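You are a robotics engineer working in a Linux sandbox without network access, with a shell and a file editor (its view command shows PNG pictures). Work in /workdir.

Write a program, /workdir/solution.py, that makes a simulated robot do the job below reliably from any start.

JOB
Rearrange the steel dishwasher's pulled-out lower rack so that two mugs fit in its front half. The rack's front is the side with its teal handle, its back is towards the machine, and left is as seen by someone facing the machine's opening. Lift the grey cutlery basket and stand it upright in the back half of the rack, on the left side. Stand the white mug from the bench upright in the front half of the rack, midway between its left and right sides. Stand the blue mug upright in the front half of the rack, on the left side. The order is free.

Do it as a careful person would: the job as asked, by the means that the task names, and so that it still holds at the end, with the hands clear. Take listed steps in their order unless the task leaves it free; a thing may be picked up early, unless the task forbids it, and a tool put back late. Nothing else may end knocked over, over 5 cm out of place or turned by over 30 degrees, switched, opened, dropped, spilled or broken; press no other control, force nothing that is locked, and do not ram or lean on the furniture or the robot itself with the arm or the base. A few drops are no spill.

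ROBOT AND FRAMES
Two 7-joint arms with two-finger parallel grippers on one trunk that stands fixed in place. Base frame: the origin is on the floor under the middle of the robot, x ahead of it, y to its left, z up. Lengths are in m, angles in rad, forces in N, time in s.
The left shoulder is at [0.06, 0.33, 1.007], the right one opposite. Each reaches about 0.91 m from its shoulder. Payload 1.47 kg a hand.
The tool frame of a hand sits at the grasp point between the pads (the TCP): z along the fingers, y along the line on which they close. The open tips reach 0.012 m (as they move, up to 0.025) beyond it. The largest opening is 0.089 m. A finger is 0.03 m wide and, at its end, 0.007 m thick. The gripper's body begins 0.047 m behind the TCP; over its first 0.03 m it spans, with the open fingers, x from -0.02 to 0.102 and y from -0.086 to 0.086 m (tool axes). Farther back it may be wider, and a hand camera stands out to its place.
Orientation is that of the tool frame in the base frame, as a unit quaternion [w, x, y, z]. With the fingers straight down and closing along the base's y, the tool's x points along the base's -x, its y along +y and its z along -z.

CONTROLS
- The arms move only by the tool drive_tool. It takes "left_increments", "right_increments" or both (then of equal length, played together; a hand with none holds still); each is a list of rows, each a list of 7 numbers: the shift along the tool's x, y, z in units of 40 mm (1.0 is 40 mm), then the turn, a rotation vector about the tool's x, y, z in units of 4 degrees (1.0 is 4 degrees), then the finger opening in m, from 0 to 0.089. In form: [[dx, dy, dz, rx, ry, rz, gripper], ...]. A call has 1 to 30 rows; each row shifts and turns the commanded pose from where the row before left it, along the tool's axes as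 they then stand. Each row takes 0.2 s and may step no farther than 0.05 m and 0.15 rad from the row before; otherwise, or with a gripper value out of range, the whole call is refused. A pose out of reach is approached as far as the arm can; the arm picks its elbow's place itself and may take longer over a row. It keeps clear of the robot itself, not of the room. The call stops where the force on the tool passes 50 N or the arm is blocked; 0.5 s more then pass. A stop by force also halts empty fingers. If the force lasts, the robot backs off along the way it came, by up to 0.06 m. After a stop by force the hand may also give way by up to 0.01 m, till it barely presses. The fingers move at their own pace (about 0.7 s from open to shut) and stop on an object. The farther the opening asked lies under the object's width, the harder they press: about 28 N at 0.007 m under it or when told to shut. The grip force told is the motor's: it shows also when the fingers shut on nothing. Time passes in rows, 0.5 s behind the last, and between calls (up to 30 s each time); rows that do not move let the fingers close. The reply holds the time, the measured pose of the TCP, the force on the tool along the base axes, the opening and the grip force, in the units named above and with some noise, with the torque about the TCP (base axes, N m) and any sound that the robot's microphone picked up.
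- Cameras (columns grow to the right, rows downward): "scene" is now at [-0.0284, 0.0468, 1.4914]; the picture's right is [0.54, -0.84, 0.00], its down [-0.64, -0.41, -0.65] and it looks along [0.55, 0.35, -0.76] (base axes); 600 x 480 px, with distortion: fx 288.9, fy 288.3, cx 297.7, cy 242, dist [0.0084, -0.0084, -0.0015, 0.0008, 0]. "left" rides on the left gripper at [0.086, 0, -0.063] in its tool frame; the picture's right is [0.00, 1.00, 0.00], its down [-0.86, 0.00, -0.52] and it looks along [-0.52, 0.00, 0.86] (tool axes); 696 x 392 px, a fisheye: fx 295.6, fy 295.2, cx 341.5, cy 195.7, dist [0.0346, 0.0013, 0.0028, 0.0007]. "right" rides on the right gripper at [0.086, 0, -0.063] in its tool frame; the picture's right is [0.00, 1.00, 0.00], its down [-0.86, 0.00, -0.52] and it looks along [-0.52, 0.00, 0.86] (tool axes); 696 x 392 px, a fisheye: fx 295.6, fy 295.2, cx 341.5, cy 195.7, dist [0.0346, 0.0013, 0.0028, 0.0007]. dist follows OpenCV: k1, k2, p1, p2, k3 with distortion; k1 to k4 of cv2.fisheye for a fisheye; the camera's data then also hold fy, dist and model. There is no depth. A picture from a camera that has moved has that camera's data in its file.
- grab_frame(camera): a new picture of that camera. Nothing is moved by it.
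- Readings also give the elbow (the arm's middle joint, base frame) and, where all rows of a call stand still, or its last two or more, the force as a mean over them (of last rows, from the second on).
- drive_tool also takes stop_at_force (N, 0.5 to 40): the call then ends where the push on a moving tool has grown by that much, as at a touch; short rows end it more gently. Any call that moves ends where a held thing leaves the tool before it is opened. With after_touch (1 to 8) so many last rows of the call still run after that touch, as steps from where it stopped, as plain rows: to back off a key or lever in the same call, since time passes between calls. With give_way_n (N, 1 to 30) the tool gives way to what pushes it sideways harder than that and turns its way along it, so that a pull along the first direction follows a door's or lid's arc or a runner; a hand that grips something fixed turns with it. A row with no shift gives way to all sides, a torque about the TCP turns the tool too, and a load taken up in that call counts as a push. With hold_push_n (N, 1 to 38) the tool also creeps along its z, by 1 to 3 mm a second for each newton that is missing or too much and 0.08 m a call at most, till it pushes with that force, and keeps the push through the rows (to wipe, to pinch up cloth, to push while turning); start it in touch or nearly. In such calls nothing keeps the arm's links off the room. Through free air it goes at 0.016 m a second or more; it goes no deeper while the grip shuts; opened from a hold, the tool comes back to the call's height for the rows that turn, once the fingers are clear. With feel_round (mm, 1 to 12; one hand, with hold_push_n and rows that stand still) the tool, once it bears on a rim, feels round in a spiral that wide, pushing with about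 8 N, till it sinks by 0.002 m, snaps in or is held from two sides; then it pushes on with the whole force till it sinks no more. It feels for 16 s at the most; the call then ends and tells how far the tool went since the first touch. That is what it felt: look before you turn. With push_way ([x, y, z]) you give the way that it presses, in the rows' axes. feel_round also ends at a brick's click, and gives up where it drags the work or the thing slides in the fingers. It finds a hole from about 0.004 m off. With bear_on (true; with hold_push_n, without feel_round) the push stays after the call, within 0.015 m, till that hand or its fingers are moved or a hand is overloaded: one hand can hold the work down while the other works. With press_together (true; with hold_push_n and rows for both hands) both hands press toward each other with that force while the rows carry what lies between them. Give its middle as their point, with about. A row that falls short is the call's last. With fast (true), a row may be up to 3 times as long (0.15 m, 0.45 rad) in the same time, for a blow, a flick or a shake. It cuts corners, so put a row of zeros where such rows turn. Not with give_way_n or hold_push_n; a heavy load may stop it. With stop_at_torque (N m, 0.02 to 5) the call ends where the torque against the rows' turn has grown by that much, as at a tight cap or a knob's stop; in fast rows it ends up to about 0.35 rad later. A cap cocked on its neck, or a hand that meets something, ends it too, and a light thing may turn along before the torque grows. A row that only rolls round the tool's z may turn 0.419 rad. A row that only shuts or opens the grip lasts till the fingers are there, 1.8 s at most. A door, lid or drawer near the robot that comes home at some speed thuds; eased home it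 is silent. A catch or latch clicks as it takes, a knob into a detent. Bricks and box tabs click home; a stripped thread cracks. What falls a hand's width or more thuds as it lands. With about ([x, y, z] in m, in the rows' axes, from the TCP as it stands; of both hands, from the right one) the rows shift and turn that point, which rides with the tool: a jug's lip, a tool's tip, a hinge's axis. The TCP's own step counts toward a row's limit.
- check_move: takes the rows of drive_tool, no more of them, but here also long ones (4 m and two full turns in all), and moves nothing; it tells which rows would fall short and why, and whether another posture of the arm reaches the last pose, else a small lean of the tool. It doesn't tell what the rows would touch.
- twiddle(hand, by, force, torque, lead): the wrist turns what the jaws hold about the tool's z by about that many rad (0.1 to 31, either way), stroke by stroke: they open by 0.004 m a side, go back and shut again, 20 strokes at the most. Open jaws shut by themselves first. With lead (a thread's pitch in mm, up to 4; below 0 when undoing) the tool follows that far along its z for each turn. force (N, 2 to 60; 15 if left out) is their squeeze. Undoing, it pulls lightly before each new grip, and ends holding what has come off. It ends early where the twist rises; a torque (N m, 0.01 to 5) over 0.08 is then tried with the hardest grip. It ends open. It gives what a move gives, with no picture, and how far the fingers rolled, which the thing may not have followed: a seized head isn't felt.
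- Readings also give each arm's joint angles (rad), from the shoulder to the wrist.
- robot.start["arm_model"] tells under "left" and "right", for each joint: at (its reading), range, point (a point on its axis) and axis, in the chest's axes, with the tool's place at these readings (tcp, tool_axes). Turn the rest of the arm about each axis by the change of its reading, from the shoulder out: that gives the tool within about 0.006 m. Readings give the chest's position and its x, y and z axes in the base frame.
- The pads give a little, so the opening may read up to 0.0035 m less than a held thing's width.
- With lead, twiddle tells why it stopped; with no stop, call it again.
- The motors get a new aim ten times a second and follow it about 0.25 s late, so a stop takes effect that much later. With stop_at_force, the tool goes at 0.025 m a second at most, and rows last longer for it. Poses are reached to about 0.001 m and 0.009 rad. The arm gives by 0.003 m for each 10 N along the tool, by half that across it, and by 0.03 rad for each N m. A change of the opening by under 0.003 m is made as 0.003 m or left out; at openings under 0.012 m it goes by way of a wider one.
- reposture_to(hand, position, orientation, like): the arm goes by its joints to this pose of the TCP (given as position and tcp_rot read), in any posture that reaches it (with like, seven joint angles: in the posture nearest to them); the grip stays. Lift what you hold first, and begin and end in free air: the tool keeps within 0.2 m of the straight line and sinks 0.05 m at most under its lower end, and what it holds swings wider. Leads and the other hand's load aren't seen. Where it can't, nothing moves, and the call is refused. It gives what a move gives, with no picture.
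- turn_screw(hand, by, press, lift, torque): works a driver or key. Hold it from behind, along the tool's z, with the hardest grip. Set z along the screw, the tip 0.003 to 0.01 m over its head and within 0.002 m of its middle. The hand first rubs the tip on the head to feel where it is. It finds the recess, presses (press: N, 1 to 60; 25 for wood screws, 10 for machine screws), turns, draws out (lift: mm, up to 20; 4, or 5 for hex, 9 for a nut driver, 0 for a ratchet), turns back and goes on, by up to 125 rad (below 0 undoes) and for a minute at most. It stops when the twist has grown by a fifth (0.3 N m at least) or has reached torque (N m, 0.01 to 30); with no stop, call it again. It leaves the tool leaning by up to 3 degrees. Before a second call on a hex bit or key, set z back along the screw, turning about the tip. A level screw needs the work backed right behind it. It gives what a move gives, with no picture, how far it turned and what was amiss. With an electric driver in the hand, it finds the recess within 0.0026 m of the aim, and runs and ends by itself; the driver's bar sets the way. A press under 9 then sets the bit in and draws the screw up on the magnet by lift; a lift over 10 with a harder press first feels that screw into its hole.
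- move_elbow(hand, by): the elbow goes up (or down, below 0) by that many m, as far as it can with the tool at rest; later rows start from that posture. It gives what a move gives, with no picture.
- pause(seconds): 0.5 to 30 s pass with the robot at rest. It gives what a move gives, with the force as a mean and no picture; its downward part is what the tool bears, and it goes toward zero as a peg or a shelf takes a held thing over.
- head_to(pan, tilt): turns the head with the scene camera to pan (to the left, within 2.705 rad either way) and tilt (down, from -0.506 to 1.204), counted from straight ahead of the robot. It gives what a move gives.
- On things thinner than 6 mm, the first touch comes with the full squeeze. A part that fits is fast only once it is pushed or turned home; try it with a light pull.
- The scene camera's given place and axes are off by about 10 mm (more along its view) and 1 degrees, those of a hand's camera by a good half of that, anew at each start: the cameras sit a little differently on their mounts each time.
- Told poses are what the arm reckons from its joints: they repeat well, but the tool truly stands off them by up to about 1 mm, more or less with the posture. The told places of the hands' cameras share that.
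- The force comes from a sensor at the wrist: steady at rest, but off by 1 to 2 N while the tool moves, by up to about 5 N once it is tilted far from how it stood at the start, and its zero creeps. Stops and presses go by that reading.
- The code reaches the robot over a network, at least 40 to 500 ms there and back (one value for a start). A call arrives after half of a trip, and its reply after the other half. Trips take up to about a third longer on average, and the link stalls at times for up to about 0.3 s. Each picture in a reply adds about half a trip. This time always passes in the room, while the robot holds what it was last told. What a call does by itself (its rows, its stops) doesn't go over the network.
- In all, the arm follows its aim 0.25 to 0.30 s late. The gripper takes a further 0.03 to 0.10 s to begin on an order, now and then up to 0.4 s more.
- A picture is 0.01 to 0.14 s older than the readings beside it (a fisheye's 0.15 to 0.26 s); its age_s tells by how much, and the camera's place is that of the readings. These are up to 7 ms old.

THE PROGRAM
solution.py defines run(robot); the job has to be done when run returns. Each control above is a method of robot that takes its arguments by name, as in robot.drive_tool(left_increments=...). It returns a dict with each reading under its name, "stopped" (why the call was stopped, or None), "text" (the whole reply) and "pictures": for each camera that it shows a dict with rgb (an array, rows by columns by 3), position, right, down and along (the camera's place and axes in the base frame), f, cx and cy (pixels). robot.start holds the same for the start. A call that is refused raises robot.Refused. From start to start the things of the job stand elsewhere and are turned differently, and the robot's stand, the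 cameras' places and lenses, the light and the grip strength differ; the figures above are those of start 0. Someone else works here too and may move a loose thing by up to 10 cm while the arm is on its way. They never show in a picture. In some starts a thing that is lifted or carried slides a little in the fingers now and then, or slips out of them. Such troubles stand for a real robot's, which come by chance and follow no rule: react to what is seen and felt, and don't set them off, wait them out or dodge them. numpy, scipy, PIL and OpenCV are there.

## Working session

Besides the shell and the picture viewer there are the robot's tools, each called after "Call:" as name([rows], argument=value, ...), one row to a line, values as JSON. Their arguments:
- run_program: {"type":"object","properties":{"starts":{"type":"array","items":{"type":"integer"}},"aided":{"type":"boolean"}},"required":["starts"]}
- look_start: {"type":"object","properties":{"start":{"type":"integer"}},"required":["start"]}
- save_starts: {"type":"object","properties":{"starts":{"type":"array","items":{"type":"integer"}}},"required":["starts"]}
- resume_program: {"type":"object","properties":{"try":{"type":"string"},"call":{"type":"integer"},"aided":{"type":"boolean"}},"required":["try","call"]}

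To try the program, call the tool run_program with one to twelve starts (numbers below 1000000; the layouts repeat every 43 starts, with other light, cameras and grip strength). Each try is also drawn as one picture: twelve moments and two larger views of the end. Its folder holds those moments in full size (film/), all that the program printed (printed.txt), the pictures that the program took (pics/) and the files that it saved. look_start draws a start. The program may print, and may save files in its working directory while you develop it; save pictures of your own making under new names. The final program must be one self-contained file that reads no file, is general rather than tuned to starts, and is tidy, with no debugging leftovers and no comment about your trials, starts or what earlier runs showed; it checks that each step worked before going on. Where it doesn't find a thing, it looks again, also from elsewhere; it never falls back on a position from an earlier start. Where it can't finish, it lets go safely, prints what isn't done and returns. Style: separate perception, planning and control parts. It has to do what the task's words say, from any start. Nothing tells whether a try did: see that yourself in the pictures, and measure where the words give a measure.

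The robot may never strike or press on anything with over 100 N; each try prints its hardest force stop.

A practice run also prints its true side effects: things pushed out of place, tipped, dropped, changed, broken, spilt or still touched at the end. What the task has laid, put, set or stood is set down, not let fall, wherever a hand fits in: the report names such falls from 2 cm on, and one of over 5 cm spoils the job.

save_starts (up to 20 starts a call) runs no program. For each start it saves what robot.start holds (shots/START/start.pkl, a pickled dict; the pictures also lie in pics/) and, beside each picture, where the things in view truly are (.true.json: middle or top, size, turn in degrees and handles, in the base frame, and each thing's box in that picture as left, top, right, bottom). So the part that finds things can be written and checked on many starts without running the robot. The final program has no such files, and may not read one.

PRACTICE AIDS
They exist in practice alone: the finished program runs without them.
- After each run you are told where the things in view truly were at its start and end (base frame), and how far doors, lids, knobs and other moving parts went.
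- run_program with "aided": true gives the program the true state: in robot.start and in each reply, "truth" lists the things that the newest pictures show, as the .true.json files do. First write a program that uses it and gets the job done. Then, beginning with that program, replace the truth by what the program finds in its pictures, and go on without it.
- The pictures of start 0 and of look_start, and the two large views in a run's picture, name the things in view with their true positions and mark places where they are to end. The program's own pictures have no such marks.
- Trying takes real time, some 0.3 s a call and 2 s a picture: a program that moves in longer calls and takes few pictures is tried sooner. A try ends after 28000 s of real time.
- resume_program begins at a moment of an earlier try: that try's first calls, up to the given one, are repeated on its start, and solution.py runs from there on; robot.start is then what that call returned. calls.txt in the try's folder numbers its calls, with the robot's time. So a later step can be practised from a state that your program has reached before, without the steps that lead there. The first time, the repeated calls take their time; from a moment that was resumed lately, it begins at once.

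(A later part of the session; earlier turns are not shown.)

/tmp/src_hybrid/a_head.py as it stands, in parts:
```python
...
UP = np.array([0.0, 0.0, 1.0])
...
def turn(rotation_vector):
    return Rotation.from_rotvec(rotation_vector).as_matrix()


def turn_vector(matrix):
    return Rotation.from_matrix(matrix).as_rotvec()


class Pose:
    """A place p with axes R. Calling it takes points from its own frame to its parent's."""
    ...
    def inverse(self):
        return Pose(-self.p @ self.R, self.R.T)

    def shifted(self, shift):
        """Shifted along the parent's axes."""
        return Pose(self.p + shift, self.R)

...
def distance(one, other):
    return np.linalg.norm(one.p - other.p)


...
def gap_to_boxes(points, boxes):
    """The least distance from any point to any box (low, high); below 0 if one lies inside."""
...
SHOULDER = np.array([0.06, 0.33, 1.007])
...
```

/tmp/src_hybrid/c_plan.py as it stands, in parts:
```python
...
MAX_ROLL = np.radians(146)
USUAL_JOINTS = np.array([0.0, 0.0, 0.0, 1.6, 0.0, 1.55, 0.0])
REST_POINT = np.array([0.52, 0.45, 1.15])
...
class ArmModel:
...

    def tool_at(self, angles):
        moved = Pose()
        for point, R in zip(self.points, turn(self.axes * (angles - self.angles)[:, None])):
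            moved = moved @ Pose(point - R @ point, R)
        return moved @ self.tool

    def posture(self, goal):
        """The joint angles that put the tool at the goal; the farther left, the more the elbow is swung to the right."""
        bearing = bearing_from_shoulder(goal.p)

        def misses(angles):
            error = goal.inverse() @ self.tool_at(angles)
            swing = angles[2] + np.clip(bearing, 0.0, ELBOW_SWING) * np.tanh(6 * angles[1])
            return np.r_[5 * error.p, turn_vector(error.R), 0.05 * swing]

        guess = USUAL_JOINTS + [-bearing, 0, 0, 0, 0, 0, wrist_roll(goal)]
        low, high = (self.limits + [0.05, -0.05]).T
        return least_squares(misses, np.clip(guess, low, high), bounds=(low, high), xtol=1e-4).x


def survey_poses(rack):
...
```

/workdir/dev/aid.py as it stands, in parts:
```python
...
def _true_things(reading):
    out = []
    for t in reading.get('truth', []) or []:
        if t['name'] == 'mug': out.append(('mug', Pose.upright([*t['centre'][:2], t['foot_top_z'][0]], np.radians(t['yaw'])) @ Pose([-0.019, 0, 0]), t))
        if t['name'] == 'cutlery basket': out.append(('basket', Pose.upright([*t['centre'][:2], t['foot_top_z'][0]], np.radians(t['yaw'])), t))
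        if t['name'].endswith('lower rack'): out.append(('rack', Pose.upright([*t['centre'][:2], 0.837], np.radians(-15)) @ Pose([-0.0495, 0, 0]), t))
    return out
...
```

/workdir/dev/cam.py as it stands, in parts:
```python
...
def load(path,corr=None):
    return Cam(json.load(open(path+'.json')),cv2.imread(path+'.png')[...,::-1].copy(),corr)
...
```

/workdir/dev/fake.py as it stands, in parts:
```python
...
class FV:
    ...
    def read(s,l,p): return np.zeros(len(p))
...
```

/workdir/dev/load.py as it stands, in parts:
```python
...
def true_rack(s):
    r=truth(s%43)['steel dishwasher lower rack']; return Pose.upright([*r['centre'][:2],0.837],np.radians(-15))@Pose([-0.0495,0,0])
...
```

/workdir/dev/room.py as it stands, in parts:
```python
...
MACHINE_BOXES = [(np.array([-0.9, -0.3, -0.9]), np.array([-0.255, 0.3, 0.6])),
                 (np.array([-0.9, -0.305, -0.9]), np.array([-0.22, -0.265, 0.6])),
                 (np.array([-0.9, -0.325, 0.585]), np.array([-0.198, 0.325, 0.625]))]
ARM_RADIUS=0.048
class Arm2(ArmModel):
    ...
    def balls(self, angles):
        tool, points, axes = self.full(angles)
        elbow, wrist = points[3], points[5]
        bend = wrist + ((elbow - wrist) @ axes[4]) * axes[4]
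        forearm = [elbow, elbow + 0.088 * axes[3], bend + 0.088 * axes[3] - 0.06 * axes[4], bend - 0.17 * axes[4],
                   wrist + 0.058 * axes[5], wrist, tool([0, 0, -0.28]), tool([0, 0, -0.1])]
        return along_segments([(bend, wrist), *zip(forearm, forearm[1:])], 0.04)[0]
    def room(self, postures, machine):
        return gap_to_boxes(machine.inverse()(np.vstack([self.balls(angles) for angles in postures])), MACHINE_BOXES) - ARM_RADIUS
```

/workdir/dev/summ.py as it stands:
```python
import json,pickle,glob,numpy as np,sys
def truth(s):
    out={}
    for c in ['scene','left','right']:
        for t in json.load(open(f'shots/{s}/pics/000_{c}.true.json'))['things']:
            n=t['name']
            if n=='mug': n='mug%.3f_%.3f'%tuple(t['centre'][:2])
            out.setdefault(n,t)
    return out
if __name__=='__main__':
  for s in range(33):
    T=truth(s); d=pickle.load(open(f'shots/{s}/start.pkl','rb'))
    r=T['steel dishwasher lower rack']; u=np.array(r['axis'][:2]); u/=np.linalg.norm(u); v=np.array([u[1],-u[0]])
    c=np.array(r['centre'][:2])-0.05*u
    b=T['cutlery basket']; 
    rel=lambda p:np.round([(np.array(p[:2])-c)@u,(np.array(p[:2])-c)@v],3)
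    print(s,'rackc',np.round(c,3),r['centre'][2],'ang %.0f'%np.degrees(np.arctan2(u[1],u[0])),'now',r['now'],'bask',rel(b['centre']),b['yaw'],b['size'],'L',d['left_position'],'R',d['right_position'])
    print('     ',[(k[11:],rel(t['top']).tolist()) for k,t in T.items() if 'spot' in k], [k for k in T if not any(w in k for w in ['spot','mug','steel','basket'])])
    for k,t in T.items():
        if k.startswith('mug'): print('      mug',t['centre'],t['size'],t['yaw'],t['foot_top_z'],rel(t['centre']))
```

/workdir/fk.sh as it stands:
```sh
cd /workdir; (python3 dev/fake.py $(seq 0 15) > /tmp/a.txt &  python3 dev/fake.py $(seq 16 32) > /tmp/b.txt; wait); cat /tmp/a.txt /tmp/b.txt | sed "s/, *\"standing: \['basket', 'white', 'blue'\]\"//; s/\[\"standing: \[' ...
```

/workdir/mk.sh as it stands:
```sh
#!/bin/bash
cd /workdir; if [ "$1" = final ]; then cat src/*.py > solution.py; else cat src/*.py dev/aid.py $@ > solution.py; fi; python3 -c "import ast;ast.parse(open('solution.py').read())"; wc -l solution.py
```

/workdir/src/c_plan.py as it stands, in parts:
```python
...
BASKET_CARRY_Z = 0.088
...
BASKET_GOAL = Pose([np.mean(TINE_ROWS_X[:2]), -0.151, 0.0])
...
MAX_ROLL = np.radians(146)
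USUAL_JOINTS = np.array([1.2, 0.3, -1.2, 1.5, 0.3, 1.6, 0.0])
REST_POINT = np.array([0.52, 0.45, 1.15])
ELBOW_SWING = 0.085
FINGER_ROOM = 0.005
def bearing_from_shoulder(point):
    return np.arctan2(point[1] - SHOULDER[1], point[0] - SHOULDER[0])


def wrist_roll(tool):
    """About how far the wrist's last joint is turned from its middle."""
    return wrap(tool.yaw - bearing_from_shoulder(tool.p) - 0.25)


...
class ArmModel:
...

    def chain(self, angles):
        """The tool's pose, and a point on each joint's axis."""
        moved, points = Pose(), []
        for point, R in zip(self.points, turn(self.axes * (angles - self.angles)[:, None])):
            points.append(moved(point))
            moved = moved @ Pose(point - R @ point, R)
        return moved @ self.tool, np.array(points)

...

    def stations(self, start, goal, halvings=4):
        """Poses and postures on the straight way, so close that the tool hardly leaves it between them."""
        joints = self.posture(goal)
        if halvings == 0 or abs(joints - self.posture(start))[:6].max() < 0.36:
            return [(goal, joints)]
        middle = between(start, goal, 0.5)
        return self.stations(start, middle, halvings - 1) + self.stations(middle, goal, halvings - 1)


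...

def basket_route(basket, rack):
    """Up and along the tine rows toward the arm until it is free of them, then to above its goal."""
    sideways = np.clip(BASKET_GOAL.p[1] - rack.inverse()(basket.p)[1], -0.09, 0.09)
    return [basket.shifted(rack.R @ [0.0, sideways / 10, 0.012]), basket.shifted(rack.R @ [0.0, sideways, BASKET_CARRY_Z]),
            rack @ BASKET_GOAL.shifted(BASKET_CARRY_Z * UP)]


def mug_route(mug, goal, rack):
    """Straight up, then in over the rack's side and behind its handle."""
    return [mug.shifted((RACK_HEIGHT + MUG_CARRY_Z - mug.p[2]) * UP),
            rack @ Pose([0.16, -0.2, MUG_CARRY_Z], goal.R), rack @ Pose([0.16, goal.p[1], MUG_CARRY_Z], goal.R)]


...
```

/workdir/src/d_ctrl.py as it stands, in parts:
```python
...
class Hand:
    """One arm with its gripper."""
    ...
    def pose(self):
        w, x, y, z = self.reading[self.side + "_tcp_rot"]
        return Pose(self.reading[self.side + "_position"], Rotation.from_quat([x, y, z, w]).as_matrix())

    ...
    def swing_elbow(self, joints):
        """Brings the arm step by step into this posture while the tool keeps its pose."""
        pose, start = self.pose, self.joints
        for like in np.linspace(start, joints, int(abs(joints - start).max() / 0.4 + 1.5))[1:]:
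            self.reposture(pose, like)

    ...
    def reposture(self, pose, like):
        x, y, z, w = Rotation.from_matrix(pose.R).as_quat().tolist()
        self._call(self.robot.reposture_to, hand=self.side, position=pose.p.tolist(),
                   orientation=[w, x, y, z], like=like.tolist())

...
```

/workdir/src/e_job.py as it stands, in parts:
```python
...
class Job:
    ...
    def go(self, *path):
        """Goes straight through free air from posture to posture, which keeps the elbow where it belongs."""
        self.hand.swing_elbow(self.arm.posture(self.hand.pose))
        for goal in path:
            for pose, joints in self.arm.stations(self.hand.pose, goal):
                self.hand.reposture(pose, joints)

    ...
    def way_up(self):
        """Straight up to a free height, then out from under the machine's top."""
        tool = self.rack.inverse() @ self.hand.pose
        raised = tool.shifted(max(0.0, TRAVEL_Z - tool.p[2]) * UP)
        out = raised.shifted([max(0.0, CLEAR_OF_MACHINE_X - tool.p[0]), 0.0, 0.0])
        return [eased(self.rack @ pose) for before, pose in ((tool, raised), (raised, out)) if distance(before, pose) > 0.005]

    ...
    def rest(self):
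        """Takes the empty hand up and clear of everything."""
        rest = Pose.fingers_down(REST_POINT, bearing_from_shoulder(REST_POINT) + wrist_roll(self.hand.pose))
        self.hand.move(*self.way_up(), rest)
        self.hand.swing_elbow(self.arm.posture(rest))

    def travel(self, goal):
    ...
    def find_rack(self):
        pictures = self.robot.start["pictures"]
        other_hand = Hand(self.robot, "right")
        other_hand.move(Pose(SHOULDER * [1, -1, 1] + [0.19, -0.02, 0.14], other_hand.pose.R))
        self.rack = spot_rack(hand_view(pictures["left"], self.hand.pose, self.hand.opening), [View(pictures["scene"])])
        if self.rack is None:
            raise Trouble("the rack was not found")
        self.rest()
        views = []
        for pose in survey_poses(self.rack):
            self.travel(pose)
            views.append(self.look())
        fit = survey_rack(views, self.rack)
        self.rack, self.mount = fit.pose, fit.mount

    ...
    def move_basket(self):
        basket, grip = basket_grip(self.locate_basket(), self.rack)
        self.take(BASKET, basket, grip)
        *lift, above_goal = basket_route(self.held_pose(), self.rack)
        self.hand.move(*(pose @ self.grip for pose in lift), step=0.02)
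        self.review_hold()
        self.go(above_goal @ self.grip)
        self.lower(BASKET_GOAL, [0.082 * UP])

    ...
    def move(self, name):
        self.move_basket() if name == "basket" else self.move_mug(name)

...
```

View /workdir/start0/pics/000_scene.png

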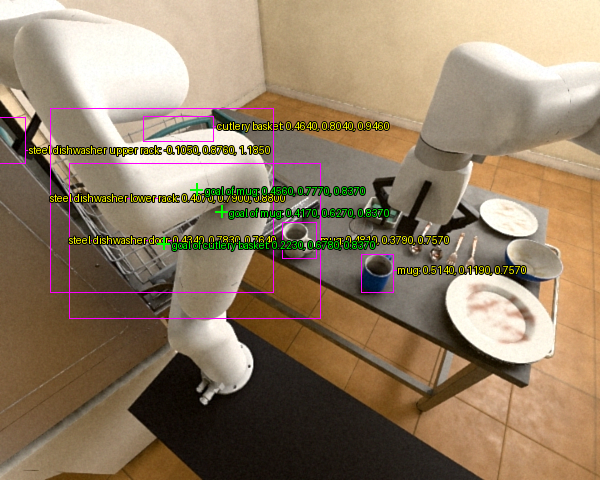

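```bash
cd /workdir && python3 - <<'EOF'
p='src/c_plan.py'; s=open(p).read()
old=s[s.index('    def chain(self'):s.index('    def stations(')]
new='''    def tool_at(self, angles):
        moved = Pose()
        for point, R in zip(self.points, turn(self.axes * (angles - self.angles)[:, None])):
            moved = moved @ Pose(point - R @ point, R)
        return moved @ self.tool

    def posture(self, goal):
        """The joint angles that put the tool at the goal; the farther left, the more the elbow is swung to the right."""
        bearing = bearing_from_shoulder(goal.p)

        def misses(angles):
            error = goal.inverse() @ self.tool_at(angles)
            swing = np.clip(bearing, 0.0, ELBOW_SWING) * np.sin(2 * np.arctan(angles[1] / 0.3))
            return np.r_[5 * error.p, turn_vector(error.R), 0.05 * (angles[2] + swing)]

        guess = USUAL_JOINTS + [-bearing, 0, 0, 0, 0, 0, wrist_roll(goal)]
        low, high = (self.limits + [0.05, -0.05]).T
        return least_squares(misses, np.clip(guess, low, high), bounds=(low, high), xtol=1e-4).x

'''
s=s.replace(old,new).replace('ELBOW_SWING = 0.085','ELBOW_SWING = 0.8').replace('[1.2, 0.3, -1.2, 1.5, 0.3, 1.6, 0.0]','[0.0, 0.0, 0.0, 1.6, 0.0, 1.55, 0.0]').replace(" - 0.25)"," - 0.15)")
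open(p,'w').write(s)
EOF
cat > dev/e7.py <<'EOF'
def run(robot):
    job=Job(robot); H=job.hand; _LAST[0]=robot.start
    job.rack=rack=[t for t in _true_things(robot.start) if t[0]=='rack'][0][1]
    o=Hand(robot,'right'); o.move(Pose([0.35,-0.38,1.15],o.pose.R))
    job.rest(); print(H.joints, H.reading['time_s'])
    for az in np.arange(0.6,1.4,0.04):
        q=np.array([-az,0.03,0,1.5,0,1.6,0.0]); T=job.arm.tool_at(q)
        try: H.reposture(T,q)
        except Trouble as t: print('T',t); break
        finally: print(round(az,2),H.joints,H.reading['time_s'],distance(H.pose,T))
EOF
./mk.sh dev/e7.py; bash fk.sh | cut -c1-220
```

```text
1203 solution.py
0 start 0.002 esc 0.015 rep 122 dev 0.018 tilt 0.02 sink 0.004 miss 0.000 neck 0.29 lim 0.59 [(0.027, 'reposture<move_basket'), (0.028, 'reposture<move_basket')] ['DBG aside [0. 0. 0.] -60.00000000000001 -0.0209439510239
1 start -0.009 esc 0.014 rep 106 dev 0.007 tilt 0.01 sink 0.003 miss 0.000 neck 0.25 lim 0.47 [(0.016, 'reposture<move_basket'), (0.016, 'reposture<move_basket')] ok
2 start 0.067 esc 0.056 rep 105 dev 0.009 tilt 0.01 sink 0.003 miss 0.000 neck 0.25 lim 0.44 [(0.017, 'reposture<move_basket'), (0.017, 'reposture<move_basket')] ok
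3 start 0.032 esc 0.052 rep 110 dev 0.007 tilt 0.01 sink 0.002 miss 0.000 neck 0.28 lim 0.62 [(0.037, 'reposture<move_basket'), (0.037, 'reposture<move_basket')] ok
4 start 0.027 esc 0.024 rep 100 dev 0.006 tilt 0.01 sink 0.004 miss 0.000 neck 0.25 lim 0.54 [(0.016, 'reposture<move_basket'), (0.016, 'reposture<move_basket')] ok
5 start 0.031 esc 0.025 rep 100 dev 0.005 tilt 0.01 sink 0.003 miss 0.000 neck 0.25 lim 0.42 [(0.017, 'reposture<move_basket'), (0.017, 'reposture<move_basket')] ok
6 start 0.026 esc 0.023 rep 101 dev 0.005 tilt 0.01 sink 0.003 miss 0.000 neck 0.25 lim 0.45 [(0.016, 'reposture<move_basket'), (0.016, 'reposture<move_basket')] ok
7 start 0.030 esc 0.059 rep 113 dev 0.008 tilt 0.01 sink 0.005 miss 0.000 neck 0.29 lim 0.68 [(0.051, 'reposture<move_basket'), (0.054, 'feel<lower<move_basket')] ok
8 start -0.009 esc 0.024 rep 122 dev 0.017 tilt 0.02 sink 0.003 miss 0.000 neck 0.23 lim 0.41 [(0.063, 'reposture<move_basket'), (0.064, 'reposture<move_basket')] ok
9 start 0.002 esc 0.021 rep 99 dev 0.005 tilt 0.01 sink 0.003 miss 0.000 neck 0.25 lim 0.41 [(0.016, 'reposture<move_basket'), (0.017, 'reposture<move_basket')] ok
10 start 0.094 esc 0.069 rep 92 dev 0.019 tilt 0.01 sink 0.004 miss 0.000 neck 0.29 lim 0.48 [(0.027, 'reposture<move_basket'), (0.028, 'reposture<move_basket')] ok
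11 start -0.006 esc 0.015 rep 101 dev 0.005 tilt 0.01 sink 0.003 miss 0.000 neck 0.25 lim 0.42 [(0.017, 'reposture<move_basket'), (0.017, 'reposture<move_basket')] ok
12 start 0.009 esc 0.035 rep 108 dev 0.007 tilt 0.01 sink 0.002 miss 0.000 neck 0.28 lim 0.62 [(0.037, 'reposture<move_basket'), (0.037, 'reposture<move_basket')] ok
13 start -0.016 esc 0.011 rep 99 dev 0.005 tilt 0.01 sink 0.003 miss 0.000 neck 0.25 lim 0.45 [(0.016, 'reposture<move_basket'), (0.016, 'reposture<move_basket')] ok
14 start -0.006 esc 0.021 rep 116 dev 0.006 tilt 0.01 sink 0.003 miss 0.000 neck 0.23 lim 0.53 [(0.062, 'reposture<move_basket'), (0.063, 'reposture<move_basket')] ok
15 start 0.059 esc 0.045 rep 100 dev 0.006 tilt 0.01 sink 0.004 miss 0.000 neck 0.25 lim 0.52 [(0.016, 'reposture<move_basket'), (0.016, 'reposture<move_basket')] ok
16 start 0.006 esc 0.024 rep 102 dev 0.005 tilt 0.01 sink 0.004 miss 0.000 neck 0.25 lim 0.54 [(0.016, 'reposture<move_basket'), (0.016, 'reposture<move_basket')] ok
17 start -0.010 esc -0.002 rep 119 dev 0.016 tilt 0.01 sink 0.003 miss 0.000 neck 0.29 lim 0.57 [(0.027, 'reposture<move_basket'), (0.028, 'reposture<move_basket')] ['DBG aside [0. 0. 0.] -60.00000000000001 -0.0209439510
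18 start 0.117 esc 0.057 rep 101 dev 0.005 tilt 0.01 sink 0.003 miss 0.000 neck 0.25 lim 0.38 [(0.017, 'reposture<move_basket'), (0.017, 'reposture<move_basket')] ok
19 start 0.046 esc 0.070 rep 122 dev 0.007 tilt 0.02 sink 0.005 miss 0.000 neck 0.15 lim 0.25 [(0.097, 'reposture<roll_and_go<move_mug'), (0.098, 'reposture<move_basket')] ok
20 start -0.012 esc 0.013 rep 102 dev 0.005 tilt 0.01 sink 0.003 miss 0.000 neck 0.25 lim 0.54 [(0.017, 'reposture<move_basket'), (0.017, 'reposture<move_basket')] ok
21 start 0.003 esc 0.031 rep 104 dev 0.007 tilt 0.01 sink 0.002 miss 0.000 neck 0.28 lim 0.62 [(0.037, 'reposture<move_basket'), (0.037, 'reposture<move_basket')] ok
22 start -0.013 esc -0.005 rep 95 dev 0.010 tilt 0.01 sink 0.003 miss 0.000 neck 0.29 lim 0.41 [(0.028, 'reposture<move_basket'), (0.028, 'reposture<move_basket')] ok
23 start -0.012 esc 0.012 rep 103 dev 0.005 tilt 0.01 sink 0.003 miss 0.000 neck 0.25 lim 0.36 [(0.016, 'reposture<move_basket'), (0.016, 'reposture<move_basket')] ok
24 start 0.030 esc 0.030 rep 111 dev 0.005 tilt 0.01 sink 0.003 miss 0.000 neck 0.27 lim 0.53 [(0.051, 'reposture<move_basket'), (0.054, 'feel<lower<move_basket')] ok
25 start -0.004 esc 0.016 rep 101 dev 0.005 tilt 0.01 sink 0.003 miss 0.000 neck 0.25 lim 0.54 [(0.016, 'reposture<move_basket'), (0.016, 'reposture<move_basket')] ok
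26 start -0.018 esc 0.009 rep 102 dev 0.005 tilt 0.01 sink 0.003 miss 0.000 neck 0.25 lim 0.59 [(0.016, 'reposture<move_basket'), (0.016, 'reposture<move_basket')] ok
27 start -0.016 esc 0.010 rep 101 dev 0.006 tilt 0.01 sink 0.004 miss 0.000 neck 0.25 lim 0.53 [(0.016, 'reposture<move_basket'), (0.016, 'reposture<move_basket')] ok
28 start 0.030 esc 0.024 rep 105 dev 0.007 tilt 0.01 sink 0.003 miss 0.000 neck 0.25 lim 0.52 [(0.017, 'reposture<move_basket'), (0.017, 'reposture<move_basket')] ok
29 start -0.012 esc 0.012 rep 129 dev 0.005 tilt 0.01 sink 0.004 miss 0.000 neck 0.25 lim 0.47 [(0.016, 'reposture<move_basket'), (0.016, 'reposture<move_basket')] ['DBG aside [0. 0. 0.] -30.00000000000001 -0.01047197551
30 start -0.003 esc 0.019 rep 103 dev 0.005 tilt 0.00 sink 0.001 miss 0.000 neck 0.25 lim 0.48 [(-0.001, 'reposture<move_basket'), (-0.001, 'reposture<move_basket')] ok
31 start 0.042 esc 0.066 rep 125 dev 0.006 tilt 0.02 sink 0.005 miss 0.000 neck 0.14 lim 0.08 [(0.083, 'reposture<roll_and_go<travel<take'), (0.091, 'reposture<roll_and_go<move_mug')] ok
32 start -0.012 esc 0.009 rep 94 dev 0.015 tilt 0.01 sink 0.004 miss 0.000 neck 0.29 lim 0.57 [(0.027, 'reposture<move_basket'), (0.028, 'reposture<move_basket')] ok
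```

Call:
run_program(starts=[30], aided=true)

```text
start 30: the program ran to its end; ended at 32 s after 16 calls; force stops 0; side effects: none; picture: runs/013_start30/film.png
truly, at the start (base frame, m): cutlery basket middle [0.464, 0.754, 0.946], turned 75.0 degrees; lower rack back left spot top [0.224, 0.628, 0.837], turned 75.0 degrees; mug middle [0.471, 0.239, 0.757], turned -43.0 degrees; lower rack front middle spot top [0.457, 0.727, 0.837], turned 75.0 degrees; mug middle [0.522, 0.04, 0.757], turned -35.0 degrees; lower rack front left spot top [0.417, 0.577, 0.837], turned 75.0 degrees; left basket lid middle [0.451, 0.707, 0.965], turned to -0.0 degrees (shut 0.0, open 86.0); steel dishwasher lower rack middle [0.408, 0.74, 0.88], slid to 0.525 (shut 0.0, open 0.525); steel dishwasher upper rack middle [-0.105, 0.826, 1.185], slid to 0.0 (shut 0.0, open 0.44); right basket lid middle [0.476, 0.801, 0.965], turned to -0.0 degrees (shut 0.0, open 86.0); steel dishwasher salt cap middle [-0.017, 0.677, 0.778], turned 90.0 degrees; steel dishwasher door middle [0.434, 0.733, 0.764], turned to 90.0 degrees (shut 0.0, open 90.0); steel dishwasher filter middle [0.017, 0.844, 0.736], turned 90.0 degrees; used tumbler middle [0.615, 0.19, 0.756], turned 90.0 degrees
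truly, at the end (base frame, m): cutlery basket middle [0.464, 0.754, 0.946], turned 75.0 degrees; lower rack back left spot top [0.224, 0.628, 0.837], turned 75.0 degrees; mug middle [0.471, 0.239, 0.757], turned -43.0 degrees; mug middle [0.522, 0.04, 0.757], turned -35.0 degrees; lower rack front left spot top [0.417, 0.577, 0.837], turned 75.0 degrees; left basket lid middle [0.451, 0.707, 0.965], turned to -0.0 degrees (shut 0.0, open 86.0); right basket lid middle [0.476, 0.801, 0.965], turned to -0.0 degrees (shut 0.0, open 86.0); steel dishwasher lower rack middle [0.408, 0.74, 0.88], slid to 0.525 (shut 0.0, open 0.525); steel dishwasher door middle [0.434, 0.733, 0.764], turned to 90.0 degrees (shut 0.0, open 90.0); steel dishwasher upper rack middle [-0.105, 0.826, 1.185], slid to 0.0 (shut 0.0, open 0.44)
truly, parts that move: left basket lid turns from 0 (shut) to 86 (open) degrees: -0 at the start, -0 to -0 on the way, -0 at the end; steel dishwasher lower rack slides from 0 (shut) to 525 (open) mm: 525 at the start, 525 to 525 on the way, 525 at the end; steel dishwasher upper rack slides from 0 (shut) to 440 (open) mm: 0 at the start, 0 to 0 on the way, 0 at the end; right basket lid turns from 0 (shut) to 86 (open) degrees: -0 at the start, -0 to -0 on the way, -0 at the end; steel dishwasher door turns from 0 (shut) to 90 (open) degrees: 90 at the start, 90 to 90 on the way, 90 at the end; steel dishwasher cover release key slides from 0 (shut) to 2 (open) mm: -0 at the start, -0 to -0 on the way, -0 at the end; steel dishwasher tablet cover slides from 0 (shut) to 66 (open) mm: 66 at the start, 66 to 66 on the way, 66 at the end
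[-0.616  0.037  0.372  1.477 -0.016  1.632  1.759] 12.9
0.6 [-0.787  0.035  0.19   1.494 -0.003  1.606  0.003] 16.3 0.0004135230478361134
0.64 [-0.805  0.033  0.168  1.496 -0.002  1.604  0.   ] 17.7 0.0003067684577389249
0.68 [-0.824  0.035  0.147  1.494 -0.002  1.606  0.   ] 19.5 0.00047541761892622945
0.72 [-0.841  0.033  0.124  1.496 -0.002  1.604 -0.002] 21.0 0.000550443705269676
0.76 [-0.86   0.035  0.101  1.494 -0.002  1.604  0.   ] 22.4 0.0006223511884701927
0.8 [-0.878  0.033  0.08   1.497 -0.002  1.604 -0.003] 23.7 0.0003084453323193752
0.84 [-0.897  0.033  0.058  1.496  0.     1.606 -0.005] 25.0 0.00039479363288415367
0.88 [-0.916  0.033  0.035  1.496  0.     1.606 -0.003] 26.3 0.0005592594701836243
0.92 [-0.934  0.035  0.014  1.494  0.     1.606 -0.003] 27.7 0.000472099901466756
0.96 [-0.949  0.035 -0.003  1.499  0.     1.604 -0.003] 29.0 0.0053775110612503604
STOP 31.9 stopped (left hand): the arm was blocked (forearm on something outside); the commanded pose is now the measured one [-0.0333 -0.0307  0.3053] [-0.965, 0.024, -0.031, 1.511, 0.0, 1.593, 0.002]
T stopped (left hand): the arm was blocked (forearm on something outside); the commanded pose is now the measured one
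1.0 [-0.965  0.024 -0.031  1.511  0.     1.593  0.002] 31.9 0.0021367512097766523
```

```bash
cd /workdir && cat > dev/t14.py <<'EOF'
exec(open('dev/load.py').read()); exec(open('dev/room.py').read())
def crit(M,q,rack):
    B=rack.inverse()(M.balls(q)); r=[(gap_to_boxes(B[i:i+1],[b])-ARM_RADIUS,i,k) for i in range(len(B)) for k,b in enumerate(MACHINE_BOXES)]
    return [(round(float(g),3),i,k,B[i].round(3).tolist()) for g,i,k in sorted(r)[:3]]
s=pickle.load(open(f'shots/30/start.pkl','rb')); M=Arm2(s); rack=true_rack(30)
for q in ([-0.934,0.035,0.014,1.494,0,1.606,0],[-0.949,0.035,-0.003,1.499,0,1.604,0],[-0.965,0.024,-0.031,1.511,0,1.593,0]): print(q,crit(M,np.array(q),rack))
EOF
python3 dev/t14.py; python3 dev/fake.py 30 | grep -v DBG | sed 's/<simulate//' | cut -c1-130 | awk '$1<0.015'
```

```text
[-0.934, 0.035, 0.014, 1.494, 0, 1.606, 0] [(-0.011, 15, 1, [-0.217, -0.342, 0.541]), (-0.011, 16, 1, [-0.217, -0.342, 0.541]), (-0.009, 17, 1, [-0.186, -0.325, 0.542])]
[-0.949, 0.035, -0.003, 1.499, 0, 1.604, 0] [(-0.013, 17, 1, [-0.191, -0.325, 0.541]), (-0.01, 15, 1, [-0.221, -0.343, 0.54]), (-0.01, 16, 1, [-0.221, -0.343, 0.54])]
[-0.965, 0.024, -0.031, 1.511, 0, 1.593, 0] [(-0.016, 17, 1, [-0.199, -0.329, 0.542]), (-0.005, 17, 2, [-0.199, -0.329, 0.542]), (-0.005, 15, 1, [-0.228, -0.348, 0.541])]
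0.008 1.49 reposture<roll_and_go<travel<find_rack [-0.81 -0.06  0.22  1.59  0.01  1.61  0.72]
0.008 0.88 reposture<roll_wrist<roll_and_go<travel [-0.81 -0.06  0.22  1.59  0.01  1.61  2.17]
0.005 0.85 reposture<roll_and_go<travel<find_rack [-0.58 -0.    0.01  1.52 -0.04  1.63  2.21]
0.006 0.84 reposture<roll_and_go<travel<find_rack [-0.36  0.05 -0.21  1.46 -0.07  1.65  2.22]
0.012 0.84 reposture<roll_and_go<travel<find_rack [-0.17  0.12 -0.43  1.39 -0.07  1.67  2.21]
0.01 0.92 reposture<move_basket [-0.25  0.11 -0.48  1.46 -0.09  1.68  2.14]
0.002 0.9 reposture<move_basket [-0.45  0.05 -0.27  1.52 -0.13  1.67  2.15]
-0.001 0.9 reposture<move_basket [-0.68  0.01 -0.05  1.57 -0.14  1.66  2.15]
-0.001 0.91 reposture<move_basket [-0.92 -0.03  0.17  1.61 -0.14  1.65  2.13]
0.004 0.93 reposture<move_basket [-1.17 -0.08  0.39  1.66 -0.12  1.64  2.09]
0.012 0.97 reposture<move_basket [-1.44 -0.14  0.6   1.7  -0.07  1.63  2.03]
0.01 0.64 reposture<roll_and_go<travel<check_basket [-0.84 -0.05  0.27  1.65 -0.27  1.81  2.42]
0.009 0.64 reposture<roll_and_go<travel<check_basket [-0.61 -0.01  0.07  1.6  -0.31  1.86  2.41]
0.011 0.65 reposture<roll_and_go<travel<check_basket [-0.4   0.02 -0.11  1.56 -0.35  1.91  2.38]
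```

```bash
cd /workdir && python3 - <<'EOF'
p='src/c_plan.py'; s=open(p).read()
old=s[s.index('def basket_route('):s.index('def mug_route(')]
new='''def basket_route(basket, rack):
    """Up and along the tine rows until it is free of them; and the way on, to the left and then back."""
    place = rack.inverse()(basket.p)
    sideways = np.clip(BASKET_GOAL.p[1] - place[1], -0.09, 0.09)
    lift = [basket.shifted(rack.R @ [0.0, sideways / 10, 0.012]), basket.shifted(rack.R @ [0.0, sideways, BASKET_CARRY_Z])]
    corner = Pose([min(place[0], 0.07), BASKET_GOAL.p[1] + 0.015, BASKET_CARRY_Z])
    return lift, [rack @ corner, rack @ BASKET_GOAL.shifted(BASKET_CARRY_Z * UP)]


'''
s=s.replace(old,new); open(p,'w').write(s)
p='src/e_job.py'; s=open(p).read()
s=s.replace("*lift, above_goal = basket_route","lift, carry = basket_route").replace("self.go(above_goal @ self.grip)","self.go(*(pose @ self.grip for pose in carry))")
s=s.replace('''        self.hand.move(*self.way_up(), rest)
        self.hand.swing_elbow(self.arm.posture(rest))
''','''        self.hand.move(*self.way_up(), rest)
''')
s=s.replace("other_hand.move(Pose(SHOULDER * [1, -1, 1] + [0.19, -0.02, 0.14], other_hand.pose.R))","other_hand.move(Pose(PARKING_POINT, other_hand.pose.R))")
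open(p,'w').write(s)
p='src/c_plan.py'; s=open(p).read()
s=s.replace("REST_POINT =","PARKING_POINT = np.array([0.33, -0.42, 1.15])\nREST_POINT =")
open(p,'w').write(s)
EOF
python3 dev/fake.py 30 1 | cut -c1-250; ./mk.sh
```

```text
1195 solution.pyTraceback (most recent call last):
  File "/workdir/dev/fake.py", line 66, in <module>
    for n in (map(int,sys.argv[1:]) if sys.argv[1:] else range(33)): simulate(n,verbose=len(sys.argv)==2)
                                                                     ~~~~~~~~^^^^^^^^^^^^^^^^^^^^^^^^^^^^
  File "/workdir/dev/fake.py", line 63, in simulate
    print(n,'start %.3f esc %.3f'%(start,F.log[0][0]),'rep',F.nrep,'dev %.3f tilt %.2f sink %.3f miss %.3f neck %.2f'%(F.dev,F.tilt,F.sink,F.miss,F.neck),'lim %.2f'%min(l[1] for l in F.log),[(round(float(w[0]),3),w[2]) for w in worst],out if not verbose else '')
                                         ~~~~~^^^
IndexError: list index out of range
```

Call:
run_program(starts=[1], aided=true)

```text
start 1: the program ran to its end; ended at 503 s after 329 calls; force stops 0; side effects: none; picture: runs/014_start1/film.png
truly, at the start (base frame, m): cutlery basket middle [0.414, 0.754, 0.946], turned 75.0 degrees; lower rack back left spot top [0.174, 0.628, 0.837], turned 75.0 degrees; mug middle [0.44, 0.307, 0.757], turned 44.0 degrees; lower rack front middle spot top [0.407, 0.727, 0.837], turned 75.0 degrees; mug middle [0.483, 0.003, 0.757], turned 176.0 degrees; lower rack front left spot top [0.367, 0.577, 0.837], turned 75.0 degrees; left basket lid middle [0.401, 0.707, 0.965], turned to -0.0 degrees (shut 0.0, open 86.0); right basket lid middle [0.426, 0.801, 0.965], turned to -0.0 degrees (shut 0.0, open 86.0); steel dishwasher lower rack middle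 [0.358, 0.74, 0.88], slid to 0.525 (shut 0.0, open 0.525); steel dishwasher upper rack middle [-0.155, 0.826, 1.185], slid to 0.0 (shut 0.0, open 0.44); steel dishwasher door middle [0.384, 0.733, 0.764], turned to 90.0 degrees (shut 0.0, open 90.0); steel dishwasher salt cap middle [-0.067, 0.677, 0.778], turned 90.0 degrees
truly, at the end (base frame, m): cutlery basket middle [0.173, 0.633, 0.946], turned 75.0 degrees; mug middle [0.44, 0.307, 0.757], turned 44.0 degrees; lower rack front middle spot top [0.407, 0.727, 0.837], turned 75.0 degrees; mug middle [0.461, 0.535, 0.884], turned -100.0 degrees; lower rack front left spot top [0.367, 0.577, 0.837], turned 75.0 degrees; steel dishwasher cover release key middle [0.598, 0.585, 0.812], slid to -0.0 (shut 0.0, open 0.002); steel dishwasher lower rack middle [0.358, 0.74, 0.88], slid to 0.525 (shut 0.0, open 0.525); left basket lid middle [0.161, 0.586, 0.965], turned to -0.0 degrees (shut 0.0, open 86.0); right basket lid middle [0.186, 0.68, 0.965], turned to -0.0 degrees (shut 0.0, open 86.0); steel dishwasher tablet cover middle [0.628, 0.697, 0.814], slid to 0.066 (shut 0.0, open 0.066); steel dishwasher door middle [0.384, 0.733, 0.764], turned to 90.0 degrees (shut 0.0, open 90.0)
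truly, parts that move: left basket lid turns from 0 (shut) to 86 (open) degrees: -0 at the start, -0 to -0 on the way, -0 at the end; right basket lid turns from 0 (shut) to 86 (open) degrees: -0 at the start, -0 to -0 on the way, -0 at the end; steel dishwasher lower rack slides from 0 (shut) to 525 (open) mm: 525 at the start, 525 to 525 on the way, 525 at the end; steel dishwasher upper rack slides from 0 (shut) to 440 (open) mm: 0 at the start, 0 to 0 on the way, 0 at the end; steel dishwasher door turns from 0 (shut) to 90 (open) degrees: 90 at the start, 90 to 90 on the way, 90 at the end; steel dishwasher cover release key slides from 0 (shut) to 2 (open) mm: -0 at the start, -0 to -0 on the way, -0 at the end; steel dishwasher tablet cover slides from 0 (shut) to 66 (open) mm: 66 at the start, 66 to 66 on the way, 66 at the end
49 inspect_mug<g 404.0 q [0.44, 0.059, -0.127, 1.813, -0.201, 1.616, 2.604] w 0.0595
DBG rim [0.427 0.293 0.71 ] 0.82 0.5 1.0 nan
ERR inspect mug None
white: it was not found
LOOK 50 inspect_mug<g 416.1 q [0.028, 0.284, -0.592, 1.316, -0.232, 1.511, 1.393] w 0.0595
ERR inspect mug None
LOOK 51 locate_mug<move_mug 433.5 q [0.744, -0.159, 0.035, 1.82, -0.382, 1.583, 1.847] w 0.0595
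DBG rim [0.427 0.293 0.71 ] 0.84 0.67 1.0 0.0
DBG rim [ 0.501 -0.     0.71 ] 0.41 0.86 0.58 0.72
DBG rim [0.268 0.383 0.71 ] 0.24 0.25 1.0 0.0
DBG rim [0.272 0.096 0.71 ] 0.21 0.63 0.56 0.0
DBG rim [0.566 0.186 0.71 ] 0.21 0.4 1.0 0.0
LOOK 52 inspect_mug<g 439.6 q [0.892, 0.3, 0.016, 1.548, -0.401, 1.395, 1.873] w 0.0595
DBG rim [ 0.502 -0.     0.71 ] 0.85 0.83 1.0 nan
DBG handle blue 0.44 174.0
ERR inspect mug [-0.4 -2.   0. ] yaw -2.0 tilt 0.0 0
LOOK 53 confirm<g<take 452.4 q [0.618, 0.466, -0.017, 1.717, 0.009, 0.962, 2.238] w 0.0336
DBG confirm 0.62 0.83 [ 0.0009 -0.0008  0.    ]
ERR confirm mug [-1.2 -1.2  0. ] yaw -2.0 tilt 0.0 0
LOOK 54 confirm<g<take 456.9 q [0.618, 0.569, -0.019, 1.773, 0.014, 0.799, 2.234] w 0.0336
DBG confirm 0.5 0.58 [-0.0016  0.0016  0.    ]
ERR confirm mug [ 0.1 -2.9  0. ] yaw -2.0 tilt 0.0 0
LOOK 55 review_hold<g<move_mug 478.5 q [-0.981, -0.093, 0.332, 1.805, 0.04, 1.428, 2.396] w 0.0077
DBG held [np.float64(0.95), np.float64(0.62), np.float64(0.39), np.float64(0.91), np.float64(0.91)] 0.46
DBG track 0.62 0.43 [-0.0007  0.      0.    ]
ERR held mug [-3.4 -0.5  6.4] yaw -4.3 tilt 1.3 1
GRIP [-0.0338 -0.0043  0.0825] 178.5
LOOK 56 review_hold<g<lower 481.2 q [-0.941, -0.038, 0.36, 1.937, 0.024, 1.223, 2.464] w 0.0077
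DBG held [np.float64(0.91), np.float64(0.91), np.float64(0.33), np.float64(0.95), np.float64(0.91)] 0.46
DBG track 0.58 0.3 [0.0004 0.     0.    ]
ERR held mug [-3.5 -1.6  8. ] yaw -4.3 tilt 1.0 2
GRIP [-0.034  -0.0042  0.0828] 178.3
LOOK 57 review_hold<g<lower 487.4 q [-0.908, 0.054, 0.351, 2.114, -0.019, 0.946, 2.508] w 0.008
DBG held [np.float64(0.95), np.float64(0.95), np.float64(0.3), np.float64(0.95), np.float64(0.57)] 0.42
DBG track 0.48 0.2 [ 0.001 -0.     0.   ]
ERR held mug [3.  0.1 7.8] yaw -4.3 tilt 3.1 2
GRIP [-0.0334 -0.0068  0.0811] 178.6
DBG lowered True [0.0052 0.0033 0.0058] 3.1
LOOK 58 inspect_mug<g 502.4 q [0.059, 0.143, -0.286, 1.408, -0.323, 1.77, 2.004] w 0.0245
DBG rim [0.465 0.55  0.837] 0.82 0.79 1.0 nan
DBG handle blue 0.46 258.0
ERR inspect mug [ 1.  -3.3  0. ] yaw -2.0 tilt 0.0 0
standing: ['basket', 'blue']
```

```bash
cd /workdir && sed 's/np.float64//g' runs/014_start1/printed.txt | cut -c1-170 | head -90
```

```text
DBG spot 0.65 0.92
LOOK 0 find_rack<g<run 25.1 q [-1.431, -0.319, 0.623, 1.777, 0.187, 1.628, -1.082] w 0.0889
LOOK 1 find_rack<g<run 29.8 q [-1.389, -0.255, 0.621, 1.731, 0.148, 1.62, 0.534] w 0.0889
LOOK 2 find_rack<g<run 29.8 q [-1.389, -0.255, 0.621, 1.731, 0.148, 1.62, 0.534] w 0.0889
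LOOK 3 find_rack<g<run 43.3 q [-0.182, 0.522, -0.691, 0.92, -0.03, 1.976, 2.044] w 0.0889
DBG survey [(0.62), (0.45), (0.46)]
ERR survey rack [ 0.7 -1.5  0. ] yaw -0.2 tilt 0.0 None
mount [ 0.003   0.003   0.0007  0.0062 -0.0058  0.0013]
LOOK 4 locate_basket<g<move_basket 46.2 q [-0.182, 0.452, -0.7, 0.988, -0.037, 1.953, 2.012] w 0.0889
DBG basket [(0.33), (0.37), (0.33)] 0.65 0.69 [-0.0128 -0.0046 -0.0006]
LOOK 5 locate_basket<g<move_basket 54.6 q [-0.171, -0.009, -0.326, 1.494, -0.257, 1.904, 2.321] w 0.0889
DBG basket [(1.0), (1.0), (1.0)] 0.41 1.0 [ 0.008   0.0053 -0.003 ]
ERR locate basket [ 4.6 -0.6 -3. ] yaw -90.4 tilt 0.9 0
LOOK 6 confirm<g<take 69.7 q [-0.286, 0.457, -0.763, 1.213, 0.164, 1.642, 1.876] w 0.0598
DBG confirm 0.84 0.88 [ 0.0001 -0.0038  0.    ]
ERR confirm basket [ 3.7 -4.3 -3. ] yaw -90.2 tilt 0.9 0
LOOK 7 confirm<g<take 73.5 q [-0.23, 0.421, -0.764, 1.412, 0.143, 1.482, 1.897] w 0.0598
DBG confirm 0.53 0.72 [ 0.0005 -0.0008  0.    ]
ERR confirm basket [ 4.  -5.2 -3. ] yaw -90.3 tilt 0.9 0
LOOK 8 review_hold<g<move_basket 78.3 q [-0.021, 0.106, -0.761, 1.492, -0.058, 1.658, 2.089] w 0.0185
DBG held [(0.92), (0.92), (0.46), (0.91), (0.41)] 0.62
DBG track 0.67 0.2 [0.0002 0.     0.    ]
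ERR held basket [ 1.3 -0.9  1.5] yaw -90.5 tilt 0.3 0
GRIP [-0.0002  0.0003  0.1963] 171.4
LOOK 9 review_hold<g<lower 94.3 q [-2.018, -0.641, 0.607, 2.047, 0.201, 1.621, 1.386] w 0.0185
DBG held [(0.92), (0.92), (0.43), (0.9), (0.92)] 0.62
DBG track 0.61 0.37 [0.0002 0.     0.    ]
ERR held basket [ 2.7 -1.2  2. ] yaw -90.3 tilt 0.1 0
GRIP [-0.0005  0.0004  0.1964] 171.3
LOOK 10 review_hold<g<lower 99.9 q [-1.974, -0.681, 0.66, 2.313, 0.248, 1.393, 1.405] w 0.0185
DBG held [(0.92), (0.92), (0.39), (0.9), (0.27)] 0.62
DBG track 0.62 0.39 [0.0004 0.     0.    ]
ERR held basket [ 1.5 -0.2  1.1] yaw -90.4 tilt 0.4 0
GRIP [-0.0003  0.0004  0.1962] 171.6
DBG lowered True [-0.0007  0.0008  0.0011] 0.4
LOOK 11 check_basket<check<run 114.5 q [-0.843, -0.068, 0.316, 1.669, -0.422, 1.95, 2.267] w 0.0595
DBG basket [(0.93), (0.99), (0.87)] 0.9 1.0 [-0.0235  0.0068 -0.001 ]
LOOK 12 locate_mug<move_mug 127.7 q [0.737, 0.106, -0.023, 1.491, -0.305, 1.808, 2.255] w 0.0595
DBG rim [0.429 0.294 0.71 ] 0.84 0.65 1.0 0.0
DBG rim [ 0.501 -0.     0.71 ] 0.56 0.79 0.79 0.7
DBG rim [0.566 0.186 0.71 ] 0.22 0.42 1.0 0.0
DBG rim [0.569 0.178 0.71 ] 0.17 0.4 1.0 0.0
DBG rim [ 0.441 -0.154  0.71 ] 0.15 0.12 1.0 0.0
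DBG rim [ 0.452 -0.143  0.71 ] 0.15 0.1 1.0 0.0
LOOK 13 inspect_mug<g 132.9 q [0.553, -0.061, -0.152, 1.962, -0.298, 1.524, 2.377] w 0.0595
DBG rim [0.426 0.293 0.71 ] 0.84 0.5 1.0 nan
ERR inspect mug None
LOOK 14 locate_mug<move_mug 136.3 q [0.538, 0.119, -0.133, 1.473, -0.284, 1.82, 2.29] w 0.0595
DBG rim [0.427 0.292 0.71 ] 0.89 0.6 1.0 nan
DBG rim [ 0.501 -0.001  0.71 ] 0.8 0.85 1.0 0.74
DBG rim [0.275 0.064 0.71 ] 0.22 0.23 1.0 0.0
DBG rim [0.567 0.186 0.71 ] 0.21 0.48 0.88 0.0
DBG rim [0.563 0.177 0.71 ] 0.21 0.4 1.0 0.0
DBG rim [0.276 0.412 0.71 ] 0.2 0.25 0.75 0.0
LOOK 15 inspect_mug<g 139.9 q [0.524, -0.065, -0.119, 1.969, -0.295, 1.525, 2.386] w 0.0595
DBG rim [0.426 0.292 0.71 ] 0.83 0.46 1.0 nan
ERR inspect mug None
LOOK 16 locate_mug<move_mug 147.5 q [1.007, 0.162, 0.047, 1.445, -0.382, 1.677, 1.918] w 0.0595
DBG rim [ 0.503 -0.     0.71 ] 0.78 0.79 1.0 nan
DBG rim [0.428 0.294 0.71 ] 0.45 1.0 0.5 0.0
DBG rim [0.264 0.327 0.71 ] 0.21 0.21 1.0 0.0
DBG rim [ 0.278 -0.003  0.71 ] 0.2 0.29 0.88 0.0
DBG rim [ 0.258 -0.003  0.71 ] 0.19 0.36 0.75 0.0
DBG rim [0.567 0.183 0.71 ] 0.18 0.93 0.29 0.0
LOOK 17 inspect_mug<g 154.0 q [0.904, 0.401, -0.014, 1.395, -0.367, 1.497, 1.99] w 0.0595
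DBG rim [ 0.502 -0.     0.71 ] 0.84 0.79 1.0 nan
DBG handle white 0.04 164.0
ERR inspect mug None
LOOK 18 locate_mug<move_mug 162.3 q [0.621, -0.15, 0.016, 1.763, -0.225, 1.859, 2.529] w 0.0595
DBG rim [0.428 0.293 0.71 ] 0.77 0.62 1.0 nan
DBG rim [ 0.501 -0.002  0.71 ] 0.58 0.78 0.83 0.74
DBG rim [ 0.53  -0.127  0.71 ] 0.18 0.24 0.6 0.0
DBG rim [ 0.438 -0.139  0.71 ] 0.16 0.16 0.77 0.0
DBG rim [0.238 0.143 0.71 ] 0.16 0.31 1.0 0.0
DBG rim [ 0.454 -0.128  0.71 ] 0.15 0.12 0.85 0.0
LOOK 19 inspect_mug<g 167.4 q [0.445, 0.056, -0.129, 1.819, -0.204, 1.613, 2.615] w 0.0595
DBG rim [0.427 0.293 0.71 ] 0.85 0.48 1.0 nan
ERR inspect mug None
white: it was not found
LOOK 20 inspect_mug<g 178.7 q [0.028, 0.288, -0.593, 1.314, -0.227, 1.513, 1.384] w 0.0595
ERR inspect mug None
LOOK 21 locate_mug<move_mug 195.1 q [0.747, -0.157, 0.038, 1.82, -0.384, 1.583, 1.847] w 0.0595
DBG rim [0.427 0.293 0.71 ] 0.83 0.65 1.0 0.0
DBG rim [ 0.502 -0.     0.71 ] 0.46 0.9 0.62 0.71
DBG rim [0.268 0.382 0.71 ] 0.23 0.21 1.0 0.0
DBG rim [0.567 0.186 0.71 ] 0.22 0.38 1.0 0.0
DBG rim [0.272 0.095 0.71 ] 0.21 0.61 0.58 0.0
LOOK 22 inspect_mug<g 200.1 q [0.525, -0.136, -0.082, 2.049, -0.339, 1.473, 2.267] w 0.0595
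DBG rim [0.427 0.291 0.71 ] 0.84 0.46 1.0 nan
ERR inspect mug None
```

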